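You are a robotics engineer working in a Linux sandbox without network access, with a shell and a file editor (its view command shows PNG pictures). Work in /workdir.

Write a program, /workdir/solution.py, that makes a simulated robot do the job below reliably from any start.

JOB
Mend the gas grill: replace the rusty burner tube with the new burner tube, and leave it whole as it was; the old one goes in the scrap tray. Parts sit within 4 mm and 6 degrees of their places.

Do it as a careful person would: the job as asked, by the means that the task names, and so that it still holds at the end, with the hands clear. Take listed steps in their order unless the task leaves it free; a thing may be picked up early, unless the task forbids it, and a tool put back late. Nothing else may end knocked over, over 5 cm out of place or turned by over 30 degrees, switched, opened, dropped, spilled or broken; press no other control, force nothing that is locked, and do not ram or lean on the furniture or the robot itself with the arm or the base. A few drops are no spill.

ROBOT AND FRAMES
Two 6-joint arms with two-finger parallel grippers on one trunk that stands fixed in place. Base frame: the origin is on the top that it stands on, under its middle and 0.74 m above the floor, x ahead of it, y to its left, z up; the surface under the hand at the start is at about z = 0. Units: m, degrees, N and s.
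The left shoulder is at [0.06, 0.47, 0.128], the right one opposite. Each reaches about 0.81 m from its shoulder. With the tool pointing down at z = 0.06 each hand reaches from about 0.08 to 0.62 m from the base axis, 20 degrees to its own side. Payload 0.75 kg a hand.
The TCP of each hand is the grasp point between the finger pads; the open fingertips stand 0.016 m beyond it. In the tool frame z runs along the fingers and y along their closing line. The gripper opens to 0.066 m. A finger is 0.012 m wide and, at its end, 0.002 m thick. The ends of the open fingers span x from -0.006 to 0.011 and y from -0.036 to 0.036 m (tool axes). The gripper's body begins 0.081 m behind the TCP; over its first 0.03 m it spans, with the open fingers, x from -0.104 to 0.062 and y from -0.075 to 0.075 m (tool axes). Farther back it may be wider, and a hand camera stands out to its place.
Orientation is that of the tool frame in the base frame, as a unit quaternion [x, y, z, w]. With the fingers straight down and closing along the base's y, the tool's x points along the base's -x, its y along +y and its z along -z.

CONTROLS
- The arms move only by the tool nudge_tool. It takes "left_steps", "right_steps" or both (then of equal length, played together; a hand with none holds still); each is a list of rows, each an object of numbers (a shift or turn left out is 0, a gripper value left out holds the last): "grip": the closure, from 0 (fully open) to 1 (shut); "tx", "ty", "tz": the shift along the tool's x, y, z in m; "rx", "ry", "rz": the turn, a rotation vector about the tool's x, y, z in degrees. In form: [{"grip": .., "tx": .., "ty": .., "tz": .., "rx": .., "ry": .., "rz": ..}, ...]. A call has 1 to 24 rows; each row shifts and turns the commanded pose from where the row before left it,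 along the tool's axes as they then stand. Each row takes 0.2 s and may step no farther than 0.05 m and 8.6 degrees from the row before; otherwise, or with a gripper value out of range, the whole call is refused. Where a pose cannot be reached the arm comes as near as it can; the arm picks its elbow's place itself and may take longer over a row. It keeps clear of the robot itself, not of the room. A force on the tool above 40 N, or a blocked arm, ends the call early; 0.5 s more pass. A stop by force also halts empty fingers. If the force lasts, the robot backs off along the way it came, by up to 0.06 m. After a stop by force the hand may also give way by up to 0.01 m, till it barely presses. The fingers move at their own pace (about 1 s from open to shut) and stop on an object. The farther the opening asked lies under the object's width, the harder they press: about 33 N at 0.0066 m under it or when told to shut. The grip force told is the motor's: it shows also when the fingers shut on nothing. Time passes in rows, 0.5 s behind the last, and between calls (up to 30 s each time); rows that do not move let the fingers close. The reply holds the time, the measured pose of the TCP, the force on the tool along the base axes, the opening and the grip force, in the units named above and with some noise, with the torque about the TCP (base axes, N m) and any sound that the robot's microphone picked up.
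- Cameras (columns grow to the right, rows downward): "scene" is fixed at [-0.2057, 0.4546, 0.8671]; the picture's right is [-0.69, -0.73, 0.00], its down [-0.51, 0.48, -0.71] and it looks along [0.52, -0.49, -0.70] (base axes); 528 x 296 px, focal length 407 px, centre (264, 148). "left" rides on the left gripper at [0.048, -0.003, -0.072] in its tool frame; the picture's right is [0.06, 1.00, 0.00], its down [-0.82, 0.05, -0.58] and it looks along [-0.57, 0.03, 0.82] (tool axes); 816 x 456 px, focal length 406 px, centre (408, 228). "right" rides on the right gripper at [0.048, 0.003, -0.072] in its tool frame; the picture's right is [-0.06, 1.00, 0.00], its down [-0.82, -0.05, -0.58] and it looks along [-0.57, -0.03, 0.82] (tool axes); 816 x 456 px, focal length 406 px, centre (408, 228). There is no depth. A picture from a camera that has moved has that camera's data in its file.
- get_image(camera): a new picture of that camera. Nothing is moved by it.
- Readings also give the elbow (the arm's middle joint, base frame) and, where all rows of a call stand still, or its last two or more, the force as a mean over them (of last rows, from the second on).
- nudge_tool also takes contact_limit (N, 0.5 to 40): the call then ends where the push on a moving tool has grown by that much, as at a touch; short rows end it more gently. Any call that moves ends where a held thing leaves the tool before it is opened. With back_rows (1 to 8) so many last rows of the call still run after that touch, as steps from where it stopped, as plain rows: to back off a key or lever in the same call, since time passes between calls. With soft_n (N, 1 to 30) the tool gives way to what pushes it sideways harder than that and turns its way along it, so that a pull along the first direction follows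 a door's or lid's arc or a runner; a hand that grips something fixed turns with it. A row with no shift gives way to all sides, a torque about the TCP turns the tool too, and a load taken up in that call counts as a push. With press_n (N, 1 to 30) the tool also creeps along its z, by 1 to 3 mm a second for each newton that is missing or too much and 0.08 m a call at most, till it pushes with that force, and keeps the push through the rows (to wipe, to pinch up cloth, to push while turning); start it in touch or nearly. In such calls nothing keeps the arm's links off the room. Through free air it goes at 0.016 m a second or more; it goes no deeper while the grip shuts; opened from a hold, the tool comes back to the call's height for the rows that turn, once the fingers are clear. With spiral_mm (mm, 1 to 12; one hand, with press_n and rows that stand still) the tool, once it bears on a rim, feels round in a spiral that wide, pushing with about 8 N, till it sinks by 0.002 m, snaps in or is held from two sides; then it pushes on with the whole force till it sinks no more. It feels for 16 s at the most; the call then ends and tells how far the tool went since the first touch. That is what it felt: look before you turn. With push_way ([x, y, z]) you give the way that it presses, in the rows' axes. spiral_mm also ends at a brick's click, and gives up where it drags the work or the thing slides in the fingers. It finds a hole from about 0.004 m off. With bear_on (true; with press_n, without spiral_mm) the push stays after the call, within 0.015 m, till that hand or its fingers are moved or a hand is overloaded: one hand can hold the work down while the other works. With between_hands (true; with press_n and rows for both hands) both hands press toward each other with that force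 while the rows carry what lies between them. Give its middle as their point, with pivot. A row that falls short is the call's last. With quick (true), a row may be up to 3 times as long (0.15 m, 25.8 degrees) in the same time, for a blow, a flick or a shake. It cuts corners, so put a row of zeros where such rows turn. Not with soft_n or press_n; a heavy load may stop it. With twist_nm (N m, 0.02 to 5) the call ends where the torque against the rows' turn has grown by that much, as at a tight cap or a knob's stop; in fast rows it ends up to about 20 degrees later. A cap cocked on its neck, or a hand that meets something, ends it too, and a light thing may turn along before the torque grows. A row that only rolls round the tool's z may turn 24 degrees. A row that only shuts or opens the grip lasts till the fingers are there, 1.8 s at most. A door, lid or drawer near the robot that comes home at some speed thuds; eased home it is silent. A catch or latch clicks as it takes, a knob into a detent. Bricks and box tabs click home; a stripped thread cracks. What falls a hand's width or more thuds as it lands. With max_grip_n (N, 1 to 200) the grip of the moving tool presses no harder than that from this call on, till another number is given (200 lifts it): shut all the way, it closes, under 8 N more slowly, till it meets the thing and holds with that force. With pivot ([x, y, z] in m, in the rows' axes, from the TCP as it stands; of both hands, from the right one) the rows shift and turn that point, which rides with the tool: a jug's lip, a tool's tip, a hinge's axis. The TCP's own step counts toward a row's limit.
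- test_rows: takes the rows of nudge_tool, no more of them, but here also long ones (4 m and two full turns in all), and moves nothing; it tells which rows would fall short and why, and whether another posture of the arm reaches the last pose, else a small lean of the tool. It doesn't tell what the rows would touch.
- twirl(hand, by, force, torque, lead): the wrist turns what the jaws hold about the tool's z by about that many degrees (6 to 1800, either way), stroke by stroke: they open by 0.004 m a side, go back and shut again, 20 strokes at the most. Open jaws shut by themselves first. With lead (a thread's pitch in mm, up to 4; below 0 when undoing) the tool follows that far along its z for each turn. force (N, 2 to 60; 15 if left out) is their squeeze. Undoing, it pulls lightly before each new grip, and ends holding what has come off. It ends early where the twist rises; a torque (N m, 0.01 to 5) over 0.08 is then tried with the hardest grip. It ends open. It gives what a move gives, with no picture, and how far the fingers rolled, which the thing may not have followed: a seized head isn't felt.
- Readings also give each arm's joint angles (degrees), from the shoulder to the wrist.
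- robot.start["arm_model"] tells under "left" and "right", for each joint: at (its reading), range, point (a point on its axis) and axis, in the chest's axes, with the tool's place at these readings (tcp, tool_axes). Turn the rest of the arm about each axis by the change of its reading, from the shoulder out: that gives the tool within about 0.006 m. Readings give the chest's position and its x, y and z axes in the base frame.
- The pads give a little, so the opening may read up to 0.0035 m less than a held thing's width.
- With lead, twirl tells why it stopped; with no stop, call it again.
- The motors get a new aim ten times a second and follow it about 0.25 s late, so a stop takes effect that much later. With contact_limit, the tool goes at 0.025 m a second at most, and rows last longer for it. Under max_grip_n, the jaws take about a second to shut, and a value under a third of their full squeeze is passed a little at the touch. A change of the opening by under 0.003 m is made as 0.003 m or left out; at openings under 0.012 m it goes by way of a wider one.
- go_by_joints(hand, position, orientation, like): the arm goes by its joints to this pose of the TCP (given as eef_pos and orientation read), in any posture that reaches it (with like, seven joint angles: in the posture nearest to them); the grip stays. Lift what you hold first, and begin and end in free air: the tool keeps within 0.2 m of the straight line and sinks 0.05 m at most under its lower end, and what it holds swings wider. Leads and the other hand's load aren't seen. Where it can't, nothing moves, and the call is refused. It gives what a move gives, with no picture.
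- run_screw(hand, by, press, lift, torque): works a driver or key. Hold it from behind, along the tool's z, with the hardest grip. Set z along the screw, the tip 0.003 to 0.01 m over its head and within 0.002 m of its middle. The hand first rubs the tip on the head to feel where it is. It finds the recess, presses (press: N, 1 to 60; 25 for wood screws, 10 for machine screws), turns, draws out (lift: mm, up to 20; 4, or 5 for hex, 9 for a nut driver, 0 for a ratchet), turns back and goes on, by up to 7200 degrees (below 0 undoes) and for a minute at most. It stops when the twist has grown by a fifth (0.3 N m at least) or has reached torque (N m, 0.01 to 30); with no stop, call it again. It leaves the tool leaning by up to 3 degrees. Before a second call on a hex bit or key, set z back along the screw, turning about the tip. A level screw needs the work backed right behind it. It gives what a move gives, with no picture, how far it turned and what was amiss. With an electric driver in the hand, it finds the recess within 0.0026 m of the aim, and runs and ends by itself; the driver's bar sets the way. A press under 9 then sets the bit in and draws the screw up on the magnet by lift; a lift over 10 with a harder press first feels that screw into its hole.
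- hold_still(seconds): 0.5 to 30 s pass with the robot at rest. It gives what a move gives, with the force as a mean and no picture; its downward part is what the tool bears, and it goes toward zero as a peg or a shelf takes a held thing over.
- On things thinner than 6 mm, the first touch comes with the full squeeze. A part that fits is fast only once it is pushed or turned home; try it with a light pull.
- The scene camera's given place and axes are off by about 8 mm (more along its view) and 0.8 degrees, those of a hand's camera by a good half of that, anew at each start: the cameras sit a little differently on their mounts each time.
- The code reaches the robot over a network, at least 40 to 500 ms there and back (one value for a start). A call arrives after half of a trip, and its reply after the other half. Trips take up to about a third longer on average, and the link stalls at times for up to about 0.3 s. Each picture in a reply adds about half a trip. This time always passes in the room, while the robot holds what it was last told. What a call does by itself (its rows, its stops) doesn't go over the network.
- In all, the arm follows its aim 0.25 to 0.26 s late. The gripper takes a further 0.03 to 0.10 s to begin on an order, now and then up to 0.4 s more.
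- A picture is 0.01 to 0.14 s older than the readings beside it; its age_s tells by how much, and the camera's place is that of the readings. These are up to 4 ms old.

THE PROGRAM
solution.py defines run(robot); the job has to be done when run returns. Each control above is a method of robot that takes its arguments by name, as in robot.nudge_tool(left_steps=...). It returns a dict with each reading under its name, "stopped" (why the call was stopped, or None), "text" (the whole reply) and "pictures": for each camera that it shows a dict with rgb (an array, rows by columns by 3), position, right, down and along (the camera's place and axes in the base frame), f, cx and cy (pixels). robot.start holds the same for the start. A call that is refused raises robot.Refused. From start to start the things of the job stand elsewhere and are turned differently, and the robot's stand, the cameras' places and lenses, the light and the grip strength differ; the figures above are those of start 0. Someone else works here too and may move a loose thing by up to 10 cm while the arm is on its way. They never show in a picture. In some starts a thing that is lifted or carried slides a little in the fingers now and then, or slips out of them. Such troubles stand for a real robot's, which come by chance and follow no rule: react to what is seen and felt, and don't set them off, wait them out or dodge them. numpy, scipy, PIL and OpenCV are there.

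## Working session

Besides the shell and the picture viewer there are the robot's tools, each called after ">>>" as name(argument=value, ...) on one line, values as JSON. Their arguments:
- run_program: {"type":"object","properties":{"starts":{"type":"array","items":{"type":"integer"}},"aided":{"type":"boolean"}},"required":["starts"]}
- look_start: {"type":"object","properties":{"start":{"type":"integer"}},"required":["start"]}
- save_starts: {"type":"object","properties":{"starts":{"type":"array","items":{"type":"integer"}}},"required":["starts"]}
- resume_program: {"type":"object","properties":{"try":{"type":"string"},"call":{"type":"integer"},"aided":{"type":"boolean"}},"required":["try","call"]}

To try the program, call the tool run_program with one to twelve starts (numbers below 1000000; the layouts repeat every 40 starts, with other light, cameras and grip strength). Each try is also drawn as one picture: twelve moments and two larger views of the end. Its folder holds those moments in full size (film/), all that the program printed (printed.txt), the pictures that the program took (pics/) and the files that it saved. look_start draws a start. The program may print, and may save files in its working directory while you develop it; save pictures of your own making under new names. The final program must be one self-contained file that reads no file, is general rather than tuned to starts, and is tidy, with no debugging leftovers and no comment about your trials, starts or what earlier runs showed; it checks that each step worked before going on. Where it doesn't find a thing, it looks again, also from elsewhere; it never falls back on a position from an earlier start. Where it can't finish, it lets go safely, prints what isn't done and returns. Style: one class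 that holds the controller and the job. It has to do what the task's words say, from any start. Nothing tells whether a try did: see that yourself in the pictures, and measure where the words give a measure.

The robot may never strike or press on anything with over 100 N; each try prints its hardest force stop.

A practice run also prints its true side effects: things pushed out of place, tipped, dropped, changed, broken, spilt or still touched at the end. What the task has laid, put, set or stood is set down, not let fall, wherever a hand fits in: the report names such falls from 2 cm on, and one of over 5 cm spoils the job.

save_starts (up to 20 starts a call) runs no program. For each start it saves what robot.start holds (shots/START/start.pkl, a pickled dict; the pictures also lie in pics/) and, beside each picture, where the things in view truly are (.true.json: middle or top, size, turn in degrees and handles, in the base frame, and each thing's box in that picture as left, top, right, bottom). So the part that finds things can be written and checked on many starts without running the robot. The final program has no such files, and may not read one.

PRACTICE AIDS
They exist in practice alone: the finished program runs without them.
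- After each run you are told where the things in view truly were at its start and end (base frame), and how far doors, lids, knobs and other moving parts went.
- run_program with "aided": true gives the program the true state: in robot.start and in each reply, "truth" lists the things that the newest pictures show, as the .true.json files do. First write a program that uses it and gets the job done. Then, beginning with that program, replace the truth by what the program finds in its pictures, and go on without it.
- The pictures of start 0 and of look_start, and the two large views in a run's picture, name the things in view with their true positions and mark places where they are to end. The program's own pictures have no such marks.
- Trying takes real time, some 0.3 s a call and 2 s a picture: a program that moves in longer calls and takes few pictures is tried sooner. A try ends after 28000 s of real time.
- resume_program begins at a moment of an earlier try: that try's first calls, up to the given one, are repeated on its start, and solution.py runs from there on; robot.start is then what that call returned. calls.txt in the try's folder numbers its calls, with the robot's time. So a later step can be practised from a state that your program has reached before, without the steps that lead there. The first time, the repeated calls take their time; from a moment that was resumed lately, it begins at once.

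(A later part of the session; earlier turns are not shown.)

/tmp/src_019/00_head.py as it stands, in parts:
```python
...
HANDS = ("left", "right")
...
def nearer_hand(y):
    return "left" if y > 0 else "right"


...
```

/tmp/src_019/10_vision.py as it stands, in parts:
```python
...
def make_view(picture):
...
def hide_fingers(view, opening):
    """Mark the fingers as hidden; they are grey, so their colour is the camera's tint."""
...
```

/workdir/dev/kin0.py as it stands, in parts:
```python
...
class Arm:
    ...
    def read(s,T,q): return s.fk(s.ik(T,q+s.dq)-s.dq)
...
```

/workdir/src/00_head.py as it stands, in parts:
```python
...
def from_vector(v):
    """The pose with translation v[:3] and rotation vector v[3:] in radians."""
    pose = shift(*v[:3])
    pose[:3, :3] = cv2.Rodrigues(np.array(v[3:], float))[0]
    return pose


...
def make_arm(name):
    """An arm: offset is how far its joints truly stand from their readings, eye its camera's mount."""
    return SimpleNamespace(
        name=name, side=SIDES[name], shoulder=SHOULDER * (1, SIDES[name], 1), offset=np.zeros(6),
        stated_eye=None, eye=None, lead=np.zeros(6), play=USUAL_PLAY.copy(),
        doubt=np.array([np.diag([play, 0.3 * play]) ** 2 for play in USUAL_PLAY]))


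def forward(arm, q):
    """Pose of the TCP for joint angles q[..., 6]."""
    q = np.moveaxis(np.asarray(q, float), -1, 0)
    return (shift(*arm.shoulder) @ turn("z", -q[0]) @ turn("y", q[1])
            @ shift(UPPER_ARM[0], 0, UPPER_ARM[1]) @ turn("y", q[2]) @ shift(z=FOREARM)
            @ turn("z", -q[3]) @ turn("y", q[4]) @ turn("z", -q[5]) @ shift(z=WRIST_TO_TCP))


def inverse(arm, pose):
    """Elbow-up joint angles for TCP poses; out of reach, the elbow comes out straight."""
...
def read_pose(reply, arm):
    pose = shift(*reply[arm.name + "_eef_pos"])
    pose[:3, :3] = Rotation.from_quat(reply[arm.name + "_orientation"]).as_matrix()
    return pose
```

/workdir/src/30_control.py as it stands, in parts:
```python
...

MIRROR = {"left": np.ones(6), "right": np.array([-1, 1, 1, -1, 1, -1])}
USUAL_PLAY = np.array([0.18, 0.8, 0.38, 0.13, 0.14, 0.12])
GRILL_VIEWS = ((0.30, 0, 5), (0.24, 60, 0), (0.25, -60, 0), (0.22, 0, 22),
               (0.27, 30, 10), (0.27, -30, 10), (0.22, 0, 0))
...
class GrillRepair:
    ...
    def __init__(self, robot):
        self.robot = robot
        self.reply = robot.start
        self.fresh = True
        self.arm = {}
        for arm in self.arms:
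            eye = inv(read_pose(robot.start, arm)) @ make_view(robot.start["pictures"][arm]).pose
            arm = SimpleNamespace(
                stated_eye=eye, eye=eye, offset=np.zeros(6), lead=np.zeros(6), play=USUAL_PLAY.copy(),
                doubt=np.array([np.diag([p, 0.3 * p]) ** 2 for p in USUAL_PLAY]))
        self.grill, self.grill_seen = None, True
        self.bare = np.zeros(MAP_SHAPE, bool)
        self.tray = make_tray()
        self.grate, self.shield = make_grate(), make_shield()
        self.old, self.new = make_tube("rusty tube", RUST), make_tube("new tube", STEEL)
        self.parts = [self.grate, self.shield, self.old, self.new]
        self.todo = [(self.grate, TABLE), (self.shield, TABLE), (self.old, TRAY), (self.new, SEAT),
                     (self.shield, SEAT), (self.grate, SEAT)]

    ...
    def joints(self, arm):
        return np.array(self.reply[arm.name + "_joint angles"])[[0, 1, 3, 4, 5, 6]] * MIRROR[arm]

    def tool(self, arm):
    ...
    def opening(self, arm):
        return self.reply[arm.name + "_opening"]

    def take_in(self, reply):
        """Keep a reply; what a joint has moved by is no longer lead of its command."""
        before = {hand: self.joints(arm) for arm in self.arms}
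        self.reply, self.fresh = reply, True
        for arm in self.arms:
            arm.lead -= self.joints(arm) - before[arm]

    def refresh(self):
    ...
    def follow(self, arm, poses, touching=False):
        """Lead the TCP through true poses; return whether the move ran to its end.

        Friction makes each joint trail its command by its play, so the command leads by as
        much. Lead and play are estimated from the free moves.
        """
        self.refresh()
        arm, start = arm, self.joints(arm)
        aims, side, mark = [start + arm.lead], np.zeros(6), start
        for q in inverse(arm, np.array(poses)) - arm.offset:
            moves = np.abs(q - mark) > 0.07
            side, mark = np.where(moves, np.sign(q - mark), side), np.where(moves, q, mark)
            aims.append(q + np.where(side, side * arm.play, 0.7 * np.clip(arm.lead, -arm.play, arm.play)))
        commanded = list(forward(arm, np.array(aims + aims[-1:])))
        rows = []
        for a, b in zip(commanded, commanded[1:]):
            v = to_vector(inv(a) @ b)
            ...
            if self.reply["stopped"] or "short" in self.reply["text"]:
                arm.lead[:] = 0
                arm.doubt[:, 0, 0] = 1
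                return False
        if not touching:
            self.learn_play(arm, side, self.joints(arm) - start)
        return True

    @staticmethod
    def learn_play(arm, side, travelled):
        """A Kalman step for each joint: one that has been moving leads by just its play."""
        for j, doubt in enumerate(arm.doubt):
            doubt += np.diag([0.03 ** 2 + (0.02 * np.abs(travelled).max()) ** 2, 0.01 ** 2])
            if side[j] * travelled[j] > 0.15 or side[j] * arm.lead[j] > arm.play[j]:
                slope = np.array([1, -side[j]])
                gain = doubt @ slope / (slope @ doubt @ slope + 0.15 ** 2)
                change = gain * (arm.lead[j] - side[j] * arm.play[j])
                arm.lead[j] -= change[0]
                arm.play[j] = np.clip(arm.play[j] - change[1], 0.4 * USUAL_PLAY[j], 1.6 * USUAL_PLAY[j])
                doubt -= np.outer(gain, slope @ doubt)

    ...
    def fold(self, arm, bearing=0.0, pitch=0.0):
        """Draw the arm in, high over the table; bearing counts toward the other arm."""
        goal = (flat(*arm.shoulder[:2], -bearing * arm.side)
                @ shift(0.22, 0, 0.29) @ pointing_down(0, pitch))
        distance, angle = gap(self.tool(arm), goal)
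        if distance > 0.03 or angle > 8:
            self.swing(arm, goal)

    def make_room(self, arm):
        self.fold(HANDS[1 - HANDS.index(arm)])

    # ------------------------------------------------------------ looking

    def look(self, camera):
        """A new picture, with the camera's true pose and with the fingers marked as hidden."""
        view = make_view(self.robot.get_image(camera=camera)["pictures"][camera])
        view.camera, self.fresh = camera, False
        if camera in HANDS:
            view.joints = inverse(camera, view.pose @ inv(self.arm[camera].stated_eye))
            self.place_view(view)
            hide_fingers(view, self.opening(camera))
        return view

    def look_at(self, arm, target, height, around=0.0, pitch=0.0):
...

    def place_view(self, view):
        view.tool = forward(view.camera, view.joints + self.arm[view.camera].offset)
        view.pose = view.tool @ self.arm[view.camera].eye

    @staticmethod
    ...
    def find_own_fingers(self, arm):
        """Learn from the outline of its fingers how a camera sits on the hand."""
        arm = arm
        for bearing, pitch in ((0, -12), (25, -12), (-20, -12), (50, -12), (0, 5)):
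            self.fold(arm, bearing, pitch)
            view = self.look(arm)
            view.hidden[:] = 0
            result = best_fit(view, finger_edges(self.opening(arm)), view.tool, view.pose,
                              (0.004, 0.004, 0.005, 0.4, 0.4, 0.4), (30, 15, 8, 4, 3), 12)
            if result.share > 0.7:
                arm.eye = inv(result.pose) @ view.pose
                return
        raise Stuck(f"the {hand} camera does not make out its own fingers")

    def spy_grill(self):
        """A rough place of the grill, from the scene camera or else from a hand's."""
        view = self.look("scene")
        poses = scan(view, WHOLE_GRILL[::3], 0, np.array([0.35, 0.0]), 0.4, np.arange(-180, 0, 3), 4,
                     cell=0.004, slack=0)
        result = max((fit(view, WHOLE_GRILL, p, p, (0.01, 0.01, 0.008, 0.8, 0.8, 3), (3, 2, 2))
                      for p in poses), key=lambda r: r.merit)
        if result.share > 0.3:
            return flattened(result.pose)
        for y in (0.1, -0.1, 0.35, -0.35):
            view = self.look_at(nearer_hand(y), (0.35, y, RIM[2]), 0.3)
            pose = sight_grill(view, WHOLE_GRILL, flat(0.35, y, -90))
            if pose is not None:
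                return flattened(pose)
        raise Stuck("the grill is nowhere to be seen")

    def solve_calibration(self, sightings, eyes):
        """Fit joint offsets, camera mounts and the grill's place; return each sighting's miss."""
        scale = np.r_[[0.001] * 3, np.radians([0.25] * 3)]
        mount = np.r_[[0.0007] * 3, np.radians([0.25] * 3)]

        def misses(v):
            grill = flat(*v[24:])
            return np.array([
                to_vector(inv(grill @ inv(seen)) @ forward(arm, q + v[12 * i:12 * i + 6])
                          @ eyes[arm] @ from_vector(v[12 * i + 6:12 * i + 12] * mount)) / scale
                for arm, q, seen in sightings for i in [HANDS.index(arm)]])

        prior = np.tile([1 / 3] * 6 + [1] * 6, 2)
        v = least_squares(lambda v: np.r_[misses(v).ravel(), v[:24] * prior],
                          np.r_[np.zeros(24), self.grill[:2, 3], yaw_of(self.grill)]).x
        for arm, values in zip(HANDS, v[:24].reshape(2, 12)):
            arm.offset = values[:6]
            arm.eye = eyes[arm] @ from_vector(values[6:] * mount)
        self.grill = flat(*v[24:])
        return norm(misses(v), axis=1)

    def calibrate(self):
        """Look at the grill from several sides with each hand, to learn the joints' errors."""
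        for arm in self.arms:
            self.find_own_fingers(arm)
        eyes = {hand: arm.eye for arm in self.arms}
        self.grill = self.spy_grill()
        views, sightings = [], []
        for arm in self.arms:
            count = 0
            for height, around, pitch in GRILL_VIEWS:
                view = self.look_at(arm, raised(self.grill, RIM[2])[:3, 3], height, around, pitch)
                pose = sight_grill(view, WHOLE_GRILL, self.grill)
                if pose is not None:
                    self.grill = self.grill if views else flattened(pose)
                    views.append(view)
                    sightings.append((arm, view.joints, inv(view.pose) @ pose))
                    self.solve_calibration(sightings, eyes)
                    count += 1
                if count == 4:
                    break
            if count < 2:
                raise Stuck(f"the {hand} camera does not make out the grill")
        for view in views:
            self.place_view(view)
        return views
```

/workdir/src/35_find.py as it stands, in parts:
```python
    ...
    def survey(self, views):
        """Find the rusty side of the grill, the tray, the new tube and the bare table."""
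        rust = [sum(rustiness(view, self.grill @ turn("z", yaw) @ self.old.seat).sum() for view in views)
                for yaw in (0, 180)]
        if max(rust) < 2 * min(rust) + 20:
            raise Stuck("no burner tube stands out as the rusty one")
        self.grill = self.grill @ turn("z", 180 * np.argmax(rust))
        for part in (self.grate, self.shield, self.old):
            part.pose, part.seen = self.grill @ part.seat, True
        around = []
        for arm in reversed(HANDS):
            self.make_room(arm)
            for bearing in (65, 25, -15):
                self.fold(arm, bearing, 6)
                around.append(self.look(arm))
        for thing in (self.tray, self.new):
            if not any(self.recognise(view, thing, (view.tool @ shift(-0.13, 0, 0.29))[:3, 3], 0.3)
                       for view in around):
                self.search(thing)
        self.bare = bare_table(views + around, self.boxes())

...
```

```bash
cd /workdir; cat dev/devtail.py dev/nv.py dev/p1.py dev/p2.py dev/bm3.py dev/w.sh dev/sv.py dev/b.sh
```

```text
import pickle as _pk, time as _tm, traceback as _tb, sys as _sys
np.set_printoptions(suppress=True,linewidth=220,precision=1)
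LOG=[]; STATE={}; TXT=[]; NOTES=[]
def out(*a): TXT.append(' '.join(str(x) for x in a))
_fit=fit
def fit(view,model,pose,frame,sigma,reaches,start=np.zeros(6)):
    r=_fit(view,model,pose,frame,sigma,reaches,start)
    if hasattr(view,'rec'):
        k=len(model); old=view.rec['fits'].get(k)
        if old is None or r.merit>old['merit']: view.rec['fits'][k]=dict(model=model.astype(np.float32),pose=r.pose,merit=r.merit,share=r.share,hits=r.hits)
    return r
class Spy:
    def __init__(s,robot): s.r=robot; s.start=robot.start; s.Refused=robot.Refused; s.n=0; s.truth=None; s.t=0
    def __getattr__(s,name):
        def call(**kw):
            s.n+=1; r=getattr(s.r,name)(**kw)
            if name=='get_image': s.truth=r.get('truth')
            else:
                s.t=r.get('t')
                x=[l for l in r['text'].split('\n') if not l.startswith(('t:','left_','right_','chest','left joints','right joints','stops so far'))]
                if x or r['stopped']: out('   !',s.n,name,r['stopped'],x); NOTES.append('!%d:%s'%(s.n,(r['stopped'] or x[0])[:24]))
            return r
        return call
def dif(A,B):
    v=to_vector(inv(A)@B); return np.r_[v[:3]*1e3,np.degrees(v[3:])]
def xyz(T): return '(%.3f %.3f %.3f yaw %.0f tilt %.1f)'%(*T[:3,3],yaw_of(T),tilt_of(T))
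def gname(g):
    return '(%+.0f p%.0f r%.0f y%.0f)'%(np.degrees(np.arctan2(-g[1,0],-g[0,0])),np.degrees(np.arcsin(-g[2,0])),np.degrees(np.arcsin(g[2,1])),1e3*(g@shift(z=0.008))[1,3])
NAMES={'grate':'grill grate','heat shield':'heat shield','rusty tube':'rusty burner tube','new tube':'burner tube','scrap tray':'scrap tray'}
class Dev(GrillRepair):
    def say(s,*a): out(f'[{s.robot.n} v{len(LOG)-1}]',*a)
    def note(s,t): NOTES.append(f'{s.robot.n}:{t}')
    def true(s,p):
        ts=[t for t in s.robot.truth or [] if t['name']==NAMES[p.name] and 'centre' in t]
        if not ts or p.pose is None: return ''
        c=(p.pose@[0,0,p.size[2]/2,1])[:3]; t=min(ts,key=lambda t:norm(c-t['centre']))
        return 'TRUE err %s yaw %.0f tilt %s'%((c-t['centre'])*1e3,(yaw_of(p.pose)-t['yaw']+90)%180-90,t.get('tilt'))
    def fits(s): return ' '.join('%.2f/%.0f'%(f['share'],f['hits']) for k,f in LOG[-1]['fits'].items() if k!=48)
    def look(self,camera,*a,**k):
        v=super().look(camera,*a,**k)
        v.rec=dict(n=self.robot.n,cam=camera,pose=v.pose,tool=getattr(v,'tool',None),joints=getattr(v,'joints',None),f=v.f,centre=v.centre,fits={},truth=self.robot.truth,op=self.opening(camera) if camera in HANDS else 0,t=self.robot.t)
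        LOG.append(v.rec); return v
    def place_view(s,v):
        super().place_view(v)
        if hasattr(v,'rec'): v.rec.update(pose=v.pose,tool=v.tool)
    def solve_calibration(s,*a):
        s.miss=super().solve_calibration(*a); return s.miss
    def survey(s,v):
        s.say('calibrated',s.miss,xyz(s.grill))
        super().survey(v); STATE.update(bare=s.bare.copy(),grill=s.grill,tray=s.tray.pose,new=s.new.pose,arm=s.arm)
    def plan(s,p,pl,*a,**k):
        w=super().plan(p,pl,*a,**k); s.say('PLAN',p.name,pl,'->',w.place,w.hand,'%.1f'%w.cost,gname(w.grasp),xyz(w.goal)); return w
    def recognise(s,v,p,*a,**k):
        old=p.pose; r=super().recognise(v,p,*a,**k)
        s.say('recognise',p.name,r,s.fits(),xyz(p.pose) if r else '',dif(old,p.pose) if r and old is not None else '',s.true(p) if r else '')
        if not r and old is not None: s.note('unseen '+p.name[:3])
        return r
    def see_in_hand(s,p,*a,**k):
        old=p.held; h=p.way.hand; v=super().see_in_hand(p,*a,**k)
        s.say(' in hand',s.fits(),'op %.4f'%s.opening(h),'slide',dif(old,p.held),'skew %.1f'%p.skew,'at',dif(s.grill@p.seat,alike(p,p.pose,s.grill@p.seat)) if over(s.grill,RIM,p.pose) else xyz(p.pose),'F',np.array(s.reply[h+'_ft_force']),s.true(p))
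        if not p.seen: s.note('blind '+p.name[:3])
        return v
    def grill_stays(s,v,*a,**k):
        g=super().grill_stays(v,*a,**k); f=LOG[-1]['fits'].get(len(OTHER_HALF)); s.say(' grill_stays',g,s.fits(),dif(s.grill@shift(0.084,0,0.12),f['pose']@shift(0.084,0,0.12)))
        if not g: s.note('grill?')
        return g
    def search_grill(s):
        old=s.grill; super().search_grill(); s.say('search_grill',s.fits(),dif(old,s.grill),dif(old,LOG[-1]['fits'][len(OTHER_HALF)]['pose']))
    def tray_stays(s,v,*a,**k):
        g=super().tray_stays(v,*a,**k); s.say(' tray_stays',g,s.fits(),'%.2f'%share_of(yellowness(v,s.tray.pose)))
        if not g: s.note('tray?')
        return g
    def follow(s,h,poses,touching=False):
        r=super().follow(h,poses,touching)
        if touching: s.say('  touch miss',(s.tool(h)[:3,3]-poses[-1][:3,3])*1e3,'F',np.array(s.reply[h+'_ft_force']))
        return r
    def lies_at(s,p,pl,*a,**k):
        r=super().lies_at(p,pl,*a,**k); s.say('lies_at',p.name,pl,r,dif(s.grill@p.seat,alike(p,p.pose,s.grill@p.seat)) if pl==SEAT and s.in_grill(p.pose) else ''); return r
    def way_out(s,p):
        r=super().way_out(p)
        if r.any(): s.say('way_out',r*1e3); s.note('wayout')
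        return r
    def grip(s,p):
        r=super().grip(p); s.say('grip',r,s.fits(),'op %.4f'%s.opening(p.way.hand))
        if not r: s.note('nogrip '+p.name[:3])
        return r
    def tip_in(s,*a):
        s.say('tip_in'); s.note('tip'); return super().tip_in(*a)
    def seat(s,p,*a,**k):
        r=super().seat(p,*a,**k); s.say('seat',r)
        if not r: s.note('noseat '+p.name[:3])
        return r
    def settle(s,h,g,*a,**k):
        n=s.robot.n; r=super().settle(h,g,*a,**k); s.say('  settle',s.robot.n-n,(s.tool(h)[:3,3]-g[:3,3])*1e3,'%.2f'%gap(s.tool(h),g)[1]); return r
def run(robot):
    x=Dev(Spy(robot)); t0=_tm.time()
    try: x.mend(); end='DONE'
    except Exception as e: out(_tb.format_exc()); end='FAIL '+repr(e)
    try: x.stand_clear()
    except Exception as e: out(_tb.format_exc()); end+=' FAIL2 '+repr(e)
    line=f"{end} calls {x.robot.n} views {len(LOG)} t {x.robot.t} real {_tm.time()-t0:.0f} cpu {_tm.process_time():.0f} | "+', '.join(NOTES)
    out(line); print(line[:600]); open('log.txt','w').write('\n'.join(TXT)+'\n')
    _pk.dump(LOG,open('log.pkl','wb')); _pk.dump(STATE,open('state.pkl','wb'))
import pickle,glob,json,time,sys
exec(compile(''.join(open(_f).read() for _f in sorted(glob.glob('/workdir/src/*.py'))),'src','exec'))
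np.set_printoptions(suppress=True,linewidth=200,precision=2)
def load(run): return pickle.load(open(glob.glob(f'/workdir/runs/{run}*')[0]+'/log.pkl','rb'))
def shot(s): return pickle.load(open(f'/workdir/shots/{s}/start.pkl','rb'))
def truth(s):
    th={}
    for c in ['scene','left','right']:
        for t in json.load(open(f'/workdir/shots/{s}/pics/000_{c}.true.json'))['things']:
            if 'centre' in t: th[(t['name'],tuple(t['centre']))]=t
    return list(th.values())
def thing(tr,name,f=lambda t:True):
    t=[t for t in tr if t['name']==name and 'centre' in t and f(t)]
    if not t: return None
    t=t[0]; T=flat(*t['centre'][:2],t['yaw'],t['centre'][2]-t['size'][2]/2)
    return T@shift(y=0.018) if name=='gas grill' else T
def draw(view,items,k=1,gam=1,flip=True,mask=False):
    im=(255*(view.rgb/255.)**gam).astype(np.uint8)
    if mask: im=im.copy(); im[view.hidden>0,2]=160
    im=cv2.resize(im,None,fx=k,fy=k,interpolation=cv2.INTER_CUBIC if k>=1 else cv2.INTER_AREA).copy()
    for S,T,col in items:
        P,n,ok=outline_in(view,S,T)
        for p in pixels(view,P)[ok]:
            if np.abs(p).max()<3000: cv2.circle(im,(int(round((p[0]+.5)*k-.5)),int(round((p[1]+.5)*k-.5))),1,col,-1)
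    return np.ascontiguousarray(im[::-1,::-1]) if flip and view.rgb.shape[1]>600 else im
def mont(ims,cols,out='/workdir/dev/a.png'):
    h=max(i.shape[0] for i in ims);w=max(i.shape[1] for i in ims); M=np.zeros((h*((len(ims)+cols-1)//cols),w*cols,3),np.uint8)
    for k,i in enumerate(ims): M[(k//cols)*h:(k//cols)*h+i.shape[0],(k%cols)*w:(k%cols)*w+i.shape[1]]=i
    cv2.imwrite(out,M[...,::-1])
def dif(A,B):
    v=to_vector(inv(A)@B); return np.r_[v[:3]*1e3,np.degrees(v[3:])]
def views(run):
    d=f'/workdir/runs/{run}'; L=pickle.load(open(d+'/log.pkl','rb'))
    P=sorted((p for p in glob.glob(d+'/pics/*.png') if not p.split('/')[-1].startswith('000_')),key=lambda p:int(p.split('/')[-1].split('_')[0]))
    if len(P)!=len(L): print('pictures',len(P),'log',len(L)); P=P[-len(L):] if len(P)>len(L) else P
    return [SimpleNamespace(**r,path=p) for r,p in zip(L,P)]
def full(v):
    v.rgb=np.ascontiguousarray(cv2.imread(v.path)[...,::-1]); v.slopes=gradients(v.rgb,0.6); v.hidden=np.zeros(v.rgb.shape[:2],np.uint8)
    v.tint=np.ones(3)
    if v.cam in HANDS: hide_fingers(v,v.op)
    return v
from nv import *
def setup(s):
    tr=truth(s); x=GrillRepair.__new__(GrillRepair); x.grill=thing(tr,'gas grill')
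    x.grate,x.shield,x.old,x.new=x.parts=[make_grate(),make_shield(),make_tube('old',RUST),make_tube('new',STEEL)]
    for p in x.parts: p.pose=x.grill@p.seat
    x.new.pose=thing(tr,'burner tube',lambda t:t['centre'][2]<0.03)
    x.tray=make_tray(); x.tray.pose=thing(tr,'scrap tray'); x.leaf=thing(tr,'leaflet')
    if x.leaf is None: x.leaf=flat(0.9,-0.6,-90)
    x.bare=footprints([(x.leaf,(0.21,0.097,0.26))])==0
    X,Y=np.meshgrid(np.arange(321)*0.005-0.5,np.arange(321)*0.005-0.8); x.bare&=(np.abs(Y)<0.62)&(X>-0.07)
    return x
def gname(g):
    z=g[:3,2]; return '(%+.0f p%.0f r%.0f y%.0f)'%(np.degrees(np.arctan2(-g[1,0],-g[0,0])),np.degrees(np.arcsin(-g[2,0])),np.degrees(np.arcsin(g[2,1])),1e3*(g@shift(z=0.007))[1,3])
def leafdist(x,P):
    L=apply(inv(x.leaf),P.reshape(-1,3)); sg=np.sign((inv(x.leaf)@[0,0,0,1])[1]); y=L[:,1]*sg
    front=(y-0.097+L[:,2]*0.193/0.265)*0.81
    return np.max([front,np.abs(L[:,0])-0.21,L[:,2]-0.265,-y-0.097],0).min()
def boxdist(T,size,P):
    L=apply(inv(T),P.reshape(-1,3)); return np.max([np.abs(L[:,0])-size[0],np.abs(L[:,1])-size[1],L[:,2]-size[2]],0).min()
if __name__=='__main__':
  for s in map(int,sys.argv[1:]) if sys.argv[1:] else range(40):
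    x=setup(s); out=[]; t0=time.time()
    for p,pl in ((x.grate,TABLE),(x.shield,TABLE),(x.old,TRAY),(x.new,SEAT),(x.shield,SEAT),(x.grate,SEAT)):
        for k in range(3):
            w=x.plan(p,pl); wo=x.way_out(p) if not x.in_grill(p.pose) else np.zeros(3); out+=['WAYOUT(%s'%wo]*int(wo.any()); h=w.hand; ls=[]; tops=[]; ds=[]
            for T in (p.pose,w.goal):
                lean=LEANS[lift_costs(h,p,T,w.grasp[None]).argmin()]; tops.append(lifted(h,p,T,lean)@w.grasp); ls.append(lean)
                ds+=[norm(wrist_of(h,T@w.grasp)),norm(wrist_of(h,tops[-1]))]
            path=np.concatenate([arc(h,*tops),[p.pose@w.grasp,w.goal@w.grasp]]); pts=np.concatenate([apply(path,gripper_points(p.spread)),apply(path@inv(w.grasp),p.outline)],1)
            dl=leafdist(x,pts); dm=boxdist(*ROBOT_BOXES[0],pts); dg=min(boxdist(x.grill,b,pts[:-2]) for b in GRILL_BOXES)
            flag=w.cost>3.5 or dl<0.03 or dm<0.02 or dg<0.01
            out.append(f"{p.name[:3]}>{w.place[:2]}:{h[0]}{w.cost:.1f}"+(f"{gname(w.grasp)}{ls} d{[round(1e3*d) for d in ds]} leaf{dl*1e3:.0f} mast{dm*1e3:.0f} gr{dg*1e3:.0f}" if flag and '-v' or len(sys.argv)>1 else ''))
            p.pose=w.goal
            if w.place==pl: break
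    print(s,'%.0fs'%(time.time()-t0),' '.join(o.split('(')[0] for o in out)); 
    for o in out:
        if '(' in o: print('       ',o)
    sys.stdout.flush()
from p1 import *
ims=[]
def px(P): return np.c_[(0.7-P[:,1])*500,(0.8-P[:,0])*500].astype(np.int32)
def box(im,T,size,col,th=1): cv2.polylines(im,[cv2.convexHull(px(apply(T,box_corners(size))))],True,col,th)
for s in map(int,sys.argv[1:]):
    x=setup(s); im=np.full((460,700,3),255,np.uint8)
    for T,size in x.boxes(): box(im,T,size,(0,0,0))
    box(im,x.leaf,(0.21,0.097,0),(150,150,150)); txt=[]
    for (p,pl),col in zip(((x.grate,TABLE),(x.shield,TABLE),(x.old,TRAY),(x.new,SEAT)),((0,0,255),(0,160,0),(255,0,0),(255,0,255))):
        for k in range(3):
            w=x.plan(p,pl); box(im,w.goal,p.size,col,2); txt.append(f"{p.name[:3]}>{w.place[:2]}:{w.hand[0]}{w.cost:.1f}")
            for T in (p.pose,w.goal): cv2.polylines(im,[cv2.convexHull(px(apply(T@w.grasp,gripper_points(p.spread))))],True,col,1)
            p.pose=w.goal
            if w.place==pl: break
    cv2.putText(im,f'{s} '+' '.join(txt),(3,14),0,0.45,(0,0,0),1); ims.append(im)
mont(ims,2)
from nv import *
import re
ims=[]
def px(P): return np.c_[(0.8-P[:,1])*300,(0.85-P[:,0])*300].astype(np.int32)
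def box(im,T,size,col,th=1): cv2.polylines(im,[cv2.convexHull(px(apply(T,box_corners(size))))],True,col,th)
for run in sys.argv[1:]:
    S=pickle.load(open(f'/workdir/runs/{run}/state.pkl','rb'))
    u,v=np.meshgrid(np.arange(480),np.arange(310)); c=map_cells(np.dstack([0.85-v/300,0.8-u/300]))
    im=np.where(S['bare'][c[...,1],c[...,0]][...,None],255,170).repeat(3,-1).astype(np.uint8)
    for T,size in ROBOT_BOXES+[(S['grill'],b) for b in GRILL_BOXES]+[(S['tray'],(0.06,0.14,0)),(S['new'],(0.014,0.11,0))]: box(im,T,size,(0,0,0))
    box(im,shift(0.37,0),(0.44,0.7,0),(0,0,255))
    for l in open(f'/workdir/runs/{run}/log.txt'):
        m=re.search(r'PLAN (\w+).*-> table.*\((\S+) (\S+) \S+ yaw (\S+)',l)
        if m: box(im,flat(*map(float,m.groups()[1:])),{'grate':(0.08,0.114,0),'heat':(0.028,0.113,0)}.get(m[1],(0.014,0.11,0)),(255,0,0))
    cv2.putText(im,run,(3,14),0,0.45,(0,0,0),1); ims.append(im)
mont(ims,4)
# w.sh run from to
awk -v a=$2 -v b=$3 '{ if (match($0,/^\[[0-9]+/)) n=substr($0,2,RLENGTH-1)+0; else if ($1=="!") n=$2+0; if (n>=a && n<=b) print }' /workdir/runs/$1/log.txt | grep -v "lies_at .* False" | sed 's/; the commanded pose.*//; s/  */ /g' | cut -c1-${4:-200}
# usage: sv.py cols scale [m] [n] run:idx[,idx] ...
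from nv import *
cols=int(sys.argv[1]); k=float(sys.argv[2]); ims=[]; cs=[(0,255,0),(255,0,255),(0,255,255),(255,128,0)]
for a in sys.argv[3:]:
    if ':' not in a: continue
    run,idx=a.split(':'); V=views(run)
    for i in map(int,idx.split(',')):
        v=full(V[i]); im=draw(v,[] if 'n' in sys.argv else [(f['model'],f['pose'],cs[j%4]) for j,f in enumerate(v.fits.values())],k,0.85,mask='m' in sys.argv)
        cv2.putText(im,f"{i} n{v.n} "+' '.join('%.2f'%f['share'] for f in v.fits.values()),(3,14),0,0.45,(255,255,0),1); ims.append(im)
mont(ims,cols)
cd /workdir && cat src/*.py dev/devtail.py > solution.py && python -c "import solution" && echo built
```

```bash
cd /workdir; python - <<'EOF'
import re
p='src/30_control.py'; s=open(p).read()
def rep(a,b,cnt=1):
    global s
    assert s.count(a)>=1,(a)
    if cnt==1: assert s.count(a)==1,(a,s.count(a))
    s=s.replace(a,b)
rep('''MIRROR = {"left": np.ones(6), "right": np.array([-1, 1, 1, -1, 1, -1])}
USUAL_PLAY = np.array([0.18, 0.8, 0.38, 0.13, 0.14, 0.12])
''','')
rep('''        self.arm = {}
        for arm in self.arms:
            eye = inv(read_pose(robot.start, arm)) @ make_view(robot.start["pictures"][arm]).pose
            arm = SimpleNamespace(
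                stated_eye=eye, eye=eye, offset=np.zeros(6), lead=np.zeros(6), play=USUAL_PLAY.copy(),
                doubt=np.array([np.diag([p, 0.3 * p]) ** 2 for p in USUAL_PLAY]))
''','''        self.arms = self.left, self.right = make_arm("left"), make_arm("right")
        for arm in self.arms:
            camera = make_view(robot.start["pictures"][arm.name]).pose
            arm.eye = arm.stated_eye = inv(read_pose(robot.start, arm)) @ camera
''')
rep('''        return np.array(self.reply[arm.name + "_joint angles"])[[0, 1, 3, 4, 5, 6]] * MIRROR[arm]
''','''        """The joints' readings; those of the right arm count in mirror image."""
        angles = np.array(self.reply[arm.name + "_joint angles"])[[0, 1, 3, 4, 5, 6]]
        return angles * (arm.side, 1, 1, arm.side, 1, arm.side)
''')
rep('''        before = {hand: self.joints(arm) for arm in self.arms}
        self.reply, self.fresh = reply, True
        for arm in self.arms:
            arm.lead -= self.joints(arm) - before[arm]
''','''        before = [self.joints(arm) for arm in self.arms]
        self.reply, self.fresh = reply, True
        for arm, angles in zip(self.arms, before):
            arm.lead -= self.joints(arm) - angles
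''')
rep("        arm, start = arm, self.joints(arm)\n","        start = self.joints(arm)\n")
rep('''        self.fold(HANDS[1 - HANDS.index(arm)])
''','''        self.fold(self.right if arm is self.left else self.left)

    def nearer_arm(self, y):
        return self.left if y > 0 else self.right
''')
rep('''    def look(self, camera):
        """A new picture, with the camera's true pose and with the fingers marked as hidden."""
        view = make_view(self.robot.get_image(camera=camera)["pictures"][camera])
        view.camera, self.fresh = camera, False
        if camera in HANDS:
            view.joints = inverse(camera, view.pose @ inv(self.arm[camera].stated_eye))
            self.place_view(view)
            hide_fingers(view, self.opening(camera))
        return view
''','''    def picture(self, camera):
        self.fresh = False
        return make_view(self.robot.get_image(camera=camera)["pictures"][camera])

    def look(self, arm):
        """A new view from a hand, with the camera's true pose and the fingers marked as hidden."""
        view = self.picture(arm.name)
        view.arm, view.joints = arm, inverse(arm, view.pose @ inv(arm.stated_eye))
        self.place_view(view)
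        hide_fingers(view, self.opening(arm))
        return view
''')
rep('''    def place_view(self, view):
        view.tool = forward(view.camera, view.joints + self.arm[view.camera].offset)
        view.pose = view.tool @ self.arm[view.camera].eye
''','''    @staticmethod
    def place_view(view):
        view.tool = forward(view.arm, view.joints + view.arm.offset)
        view.pose = view.tool @ view.arm.eye
''')
rep("        arm = arm\n","")
rep("the {hand} camera","the {arm.name} camera",2)
rep('self.look("scene")','self.picture("scene")')
rep('nearer_hand(y)','self.nearer_arm(y)')
rep('''                          @ eyes[arm] @ from_vector(v[12 * i + 6:12 * i + 12] * mount)) / scale
                for arm, q, seen in sightings for i in [HANDS.index(arm)]])
''','''                          @ eyes[i] @ from_vector(v[12 * i + 6:12 * i + 12] * mount)) / scale
                for arm, q, seen in sightings for i in [int(arm is self.right)]])
''')
rep('''        for arm, values in zip(HANDS, v[:24].reshape(2, 12)):
            arm.offset = values[:6]
            arm.eye = eyes[arm] @ from_vector(values[6:] * mount)
''','''        for arm, eye, values in zip(self.arms, eyes, v[:24].reshape(2, 12)):
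            arm.offset, arm.eye = values[:6], eye @ from_vector(values[6:] * mount)
''')
rep("eyes = {hand: arm.eye for arm in self.arms}","eyes = [arm.eye for arm in self.arms]")
rep('''        """Fit joint offsets, camera mounts and the grill's place; return each sighting's miss."""''','''        """Fit the joints' offsets, the cameras' mounts and the grill's place to the sightings."""''')
rep('''        return norm(misses(v), axis=1)
''','')
open(p,'w').write(s)

p='src/35_find.py'; s=open(p).read()
rep("for arm in reversed(HANDS):","for arm in reversed(self.arms):")
rep("nearer_hand(","self.nearer_arm(",2)
open(p,'w').write(s)
EOF
sed -n 1,60p /tmp/src_019/40_choose.py | head -5; bash dev/w.sh 019_start53 0 1000 170 | tail -60
```

```text
    # ------------------------------------------------------------ choosing a way

    def boxes(self, *leave_out):
        """What stands on the table, each thing as poses and sizes of boxes."""
        things = [part for part in self.parts + [self.tray]
[431 v97] touch miss [0. 0. 0.1] F [ 0.2 1.2 -3.4]
[435 v98] recognise grate True 0.91/128 (0.180 0.236 0.001 yaw 135 tilt 0.5) [ 3.4 -67.7 0.1 0.6 -0.3 -0.1] TRUE err [-1.9 5.8 0.9] yaw 0 tilt 0
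[440 v99] search_grill 0.91/70 0.77/246 [ 0. 0. 0. 0. 0. -0.] [-1.3 -0.4 -1.8 -0.4 0.5 0. ]
[440 v99] PLAN grate seat -> seat left 1.4 (+180 p8 r5 y0) (0.410 0.073 0.107 yaw 54 tilt 0.5)
[444 v100] recognise grate True 0.96/147 (0.181 0.235 0.002 yaw 135 tilt 0.4) [-1. 0.1 1.1 -0.4 -0.1 0.2] TRUE err [-1.3 4.9 1.9] yaw 0 tilt 0
[449 v101] settle 2 [-0. -0.3 -0.1] 0.27
[452 v101] settle 3 [-0. -0.5 -0.6] 0.33
[453 v101] grip True 0.89/105 op 0.0483
[454 v102] in hand 0.89/79 op 0.0483 slide [ 0.2 0.4 -0.2 0.3 0. 0.2] skew 0.0 at (0.179 0.234 0.001 yaw 135 tilt 0.1) F [-0.2 1.3 -0.3] TRUE err [-3.2 3.8 1.3] yaw 0 til
[457 v103] in hand 0.89/78 op 0.0483 slide [ 0.5 -0. -0. -0. 0.3 0. ] skew 0.0 at (0.176 0.235 0.146 yaw 136 tilt 0.2) F [ 0.4 -1. -4.9] TRUE err [-2.3 5.1 1.6] yaw 1 til
[461 v103] settle 4 [ 0. -0.4 -0.2] 0.22
[463 v104] in hand 0.87/75 op 0.0483 slide [ 0.3 0. -0.1 0. -0.1 0. ] skew 0.0 at [ 1.5 -0.8 36.4 -0.4 -0.1 -0.3] F [-4. 4.5 -5.4] TRUE err [-0.4 8.5 0.7] yaw 1 tilt 0
[463 v104] grill_stays True 0.87/75 0.79/16 [ 1. -1.2 -1.7 -0.1 0. -0.1]
[469 v104] settle 6 [ 0.1 -0.9 2. ] 0.16
[471 v105] in hand 0.84/72 op 0.0480 slide [ 0.2 0. -0.1 -0. 0. 0.1] skew 0.0 at [ 1.5 -1.9 29.2 0.1 -0.1 -0.1] F [ 5. -5.1 -2.1] TRUE err [-0.4 9.1 0.5] yaw 1 tilt 0
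[471 v105] tip_in
[473 v105] settle 2 [-0.2 0.3 -0.6] 0.41
[474 v105] settle 1 [-0.7 -0.3 0.1] 0.40
[475 v105] touch miss [ 0.6 -2.5 7.1] F [-1.2 1.8 -3. ]
[476 v106] in hand 0.78/68 op 0.0480 slide [ 1.8 0.4 -1.1 2.1 1.5 0.4] skew 0.0 at [-1.7 -1.6 5. -0.2 -1.8 -1.1] F [-1.2 1.8 -3. ] TRUE err [ 1.7 10.6 0.3] yaw 1 tilt 3
[479 v107] in hand 0.79/67 op 0.0480 slide [1.5 0.2 0.1 0. 0.8 0. ] skew 0.0 at [-3.7 -1.9 34.7 -0.1 -2.4 -0.9] F [ 0.8 -1. -5.1] TRUE err [ 1.9 12.7 -0.1] yaw 1 tilt 3
[479 v107] tip_in
[482 v107] settle 3 [-0.1 -0.7 1.2] 0.33
[483 v107] settle 1 [-0.4 -0.8 0.2] 0.44
[484 v107] touch miss [ 0.8 -1.7 7.1] F [-1.8 2.6 -2.9]
[485 v108] in hand 0.82/72 op 0.0477 slide [ 0. 0.2 -0.7 1.9 2.6 0. ] skew 1.0 at [-3.5 -1.7 5.4 -0.5 -2.7 -1.1] F [-1.8 2.6 -2.9] TRUE err [ 2.8 12.3 -0.3] yaw 1 tilt 3
 ! 487 nudge_tool stopped in row 10 (left hand): the held thing left the tool
[488 v109] in hand 0.59/32 0.64/19 op 0.0042 slide [ 0. -0. 0. -0. -0. 0.] skew 1.0 at [ 1.7 -14.1 39.8 -2.6 -2.8 -0.1] F [-7.1 6.8 1.4] TRUE err [-14.8 23.3 5.1] yaw 0 t
[488 v109] seat False
[488 v109] PLAN grate table -> table left 1.5 (+180 p8 r5 y0) (0.135 0.170 0.000 yaw -30 tilt 0.0)
 ! 490 nudge_tool stopped in row 14 (left hand): the held thing left the tool
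[491 v109] touch miss [-0.3 0.1 1.9] F [-1.1 2.2 -0.5]
[495 v110] recognise grate False 0.57/20 
[499 v111] search_grill 0.96/60 0.74/228 [ 0. 0. 0. 0. 0. -0.] [-1.4 0.1 -1.3 -0.1 0.5 0. ]
[503 v112] recognise grate False 0.41/73 
[506 v113] recognise grate False 0.50/84 
[510 v114] recognise grate False 0.29/56 
[515 v115] recognise grate False 0.00/0 
[518 v116] recognise grate False 0.36/67 
[521 v117] recognise grate False 0.00/0 
[524 v118] recognise grate False 0.00/0 
[529 v119] recognise grate False 0.87/164 
[532 v120] recognise grate False 0.37/60 
[535 v121] recognise grate False 0.53/35 
[538 v122] recognise grate False 0.40/45 
Traceback (most recent call last):
 File "solution.py", line 1662, in run
 try: x.mend(); end='DONE'
 ~~~~~~^^
 File "solution.py", line 1542, in mend
 self.bring(part, place)
 ~~~~~~~~~~^^^^^^^^^^^^^
 File "solution.py", line 1523, in bring
 self.search(thing)
 ~~~~~~~~~~~^^^^^^^
 File "solution.py", line 1198, in search
 raise Stuck(f"the {thing.name} is nowhere to be seen")
<run_path>.Stuck: the grate is nowhere to be seen

FAIL Stuck('the grate is nowhere to be seen') calls 540 views 123 t 1031.1 real 949 cpu 73 | !170:stopped in row 11 (right, 348:tip, 358:tip, 366:tip, 372:blind gra, !374
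```

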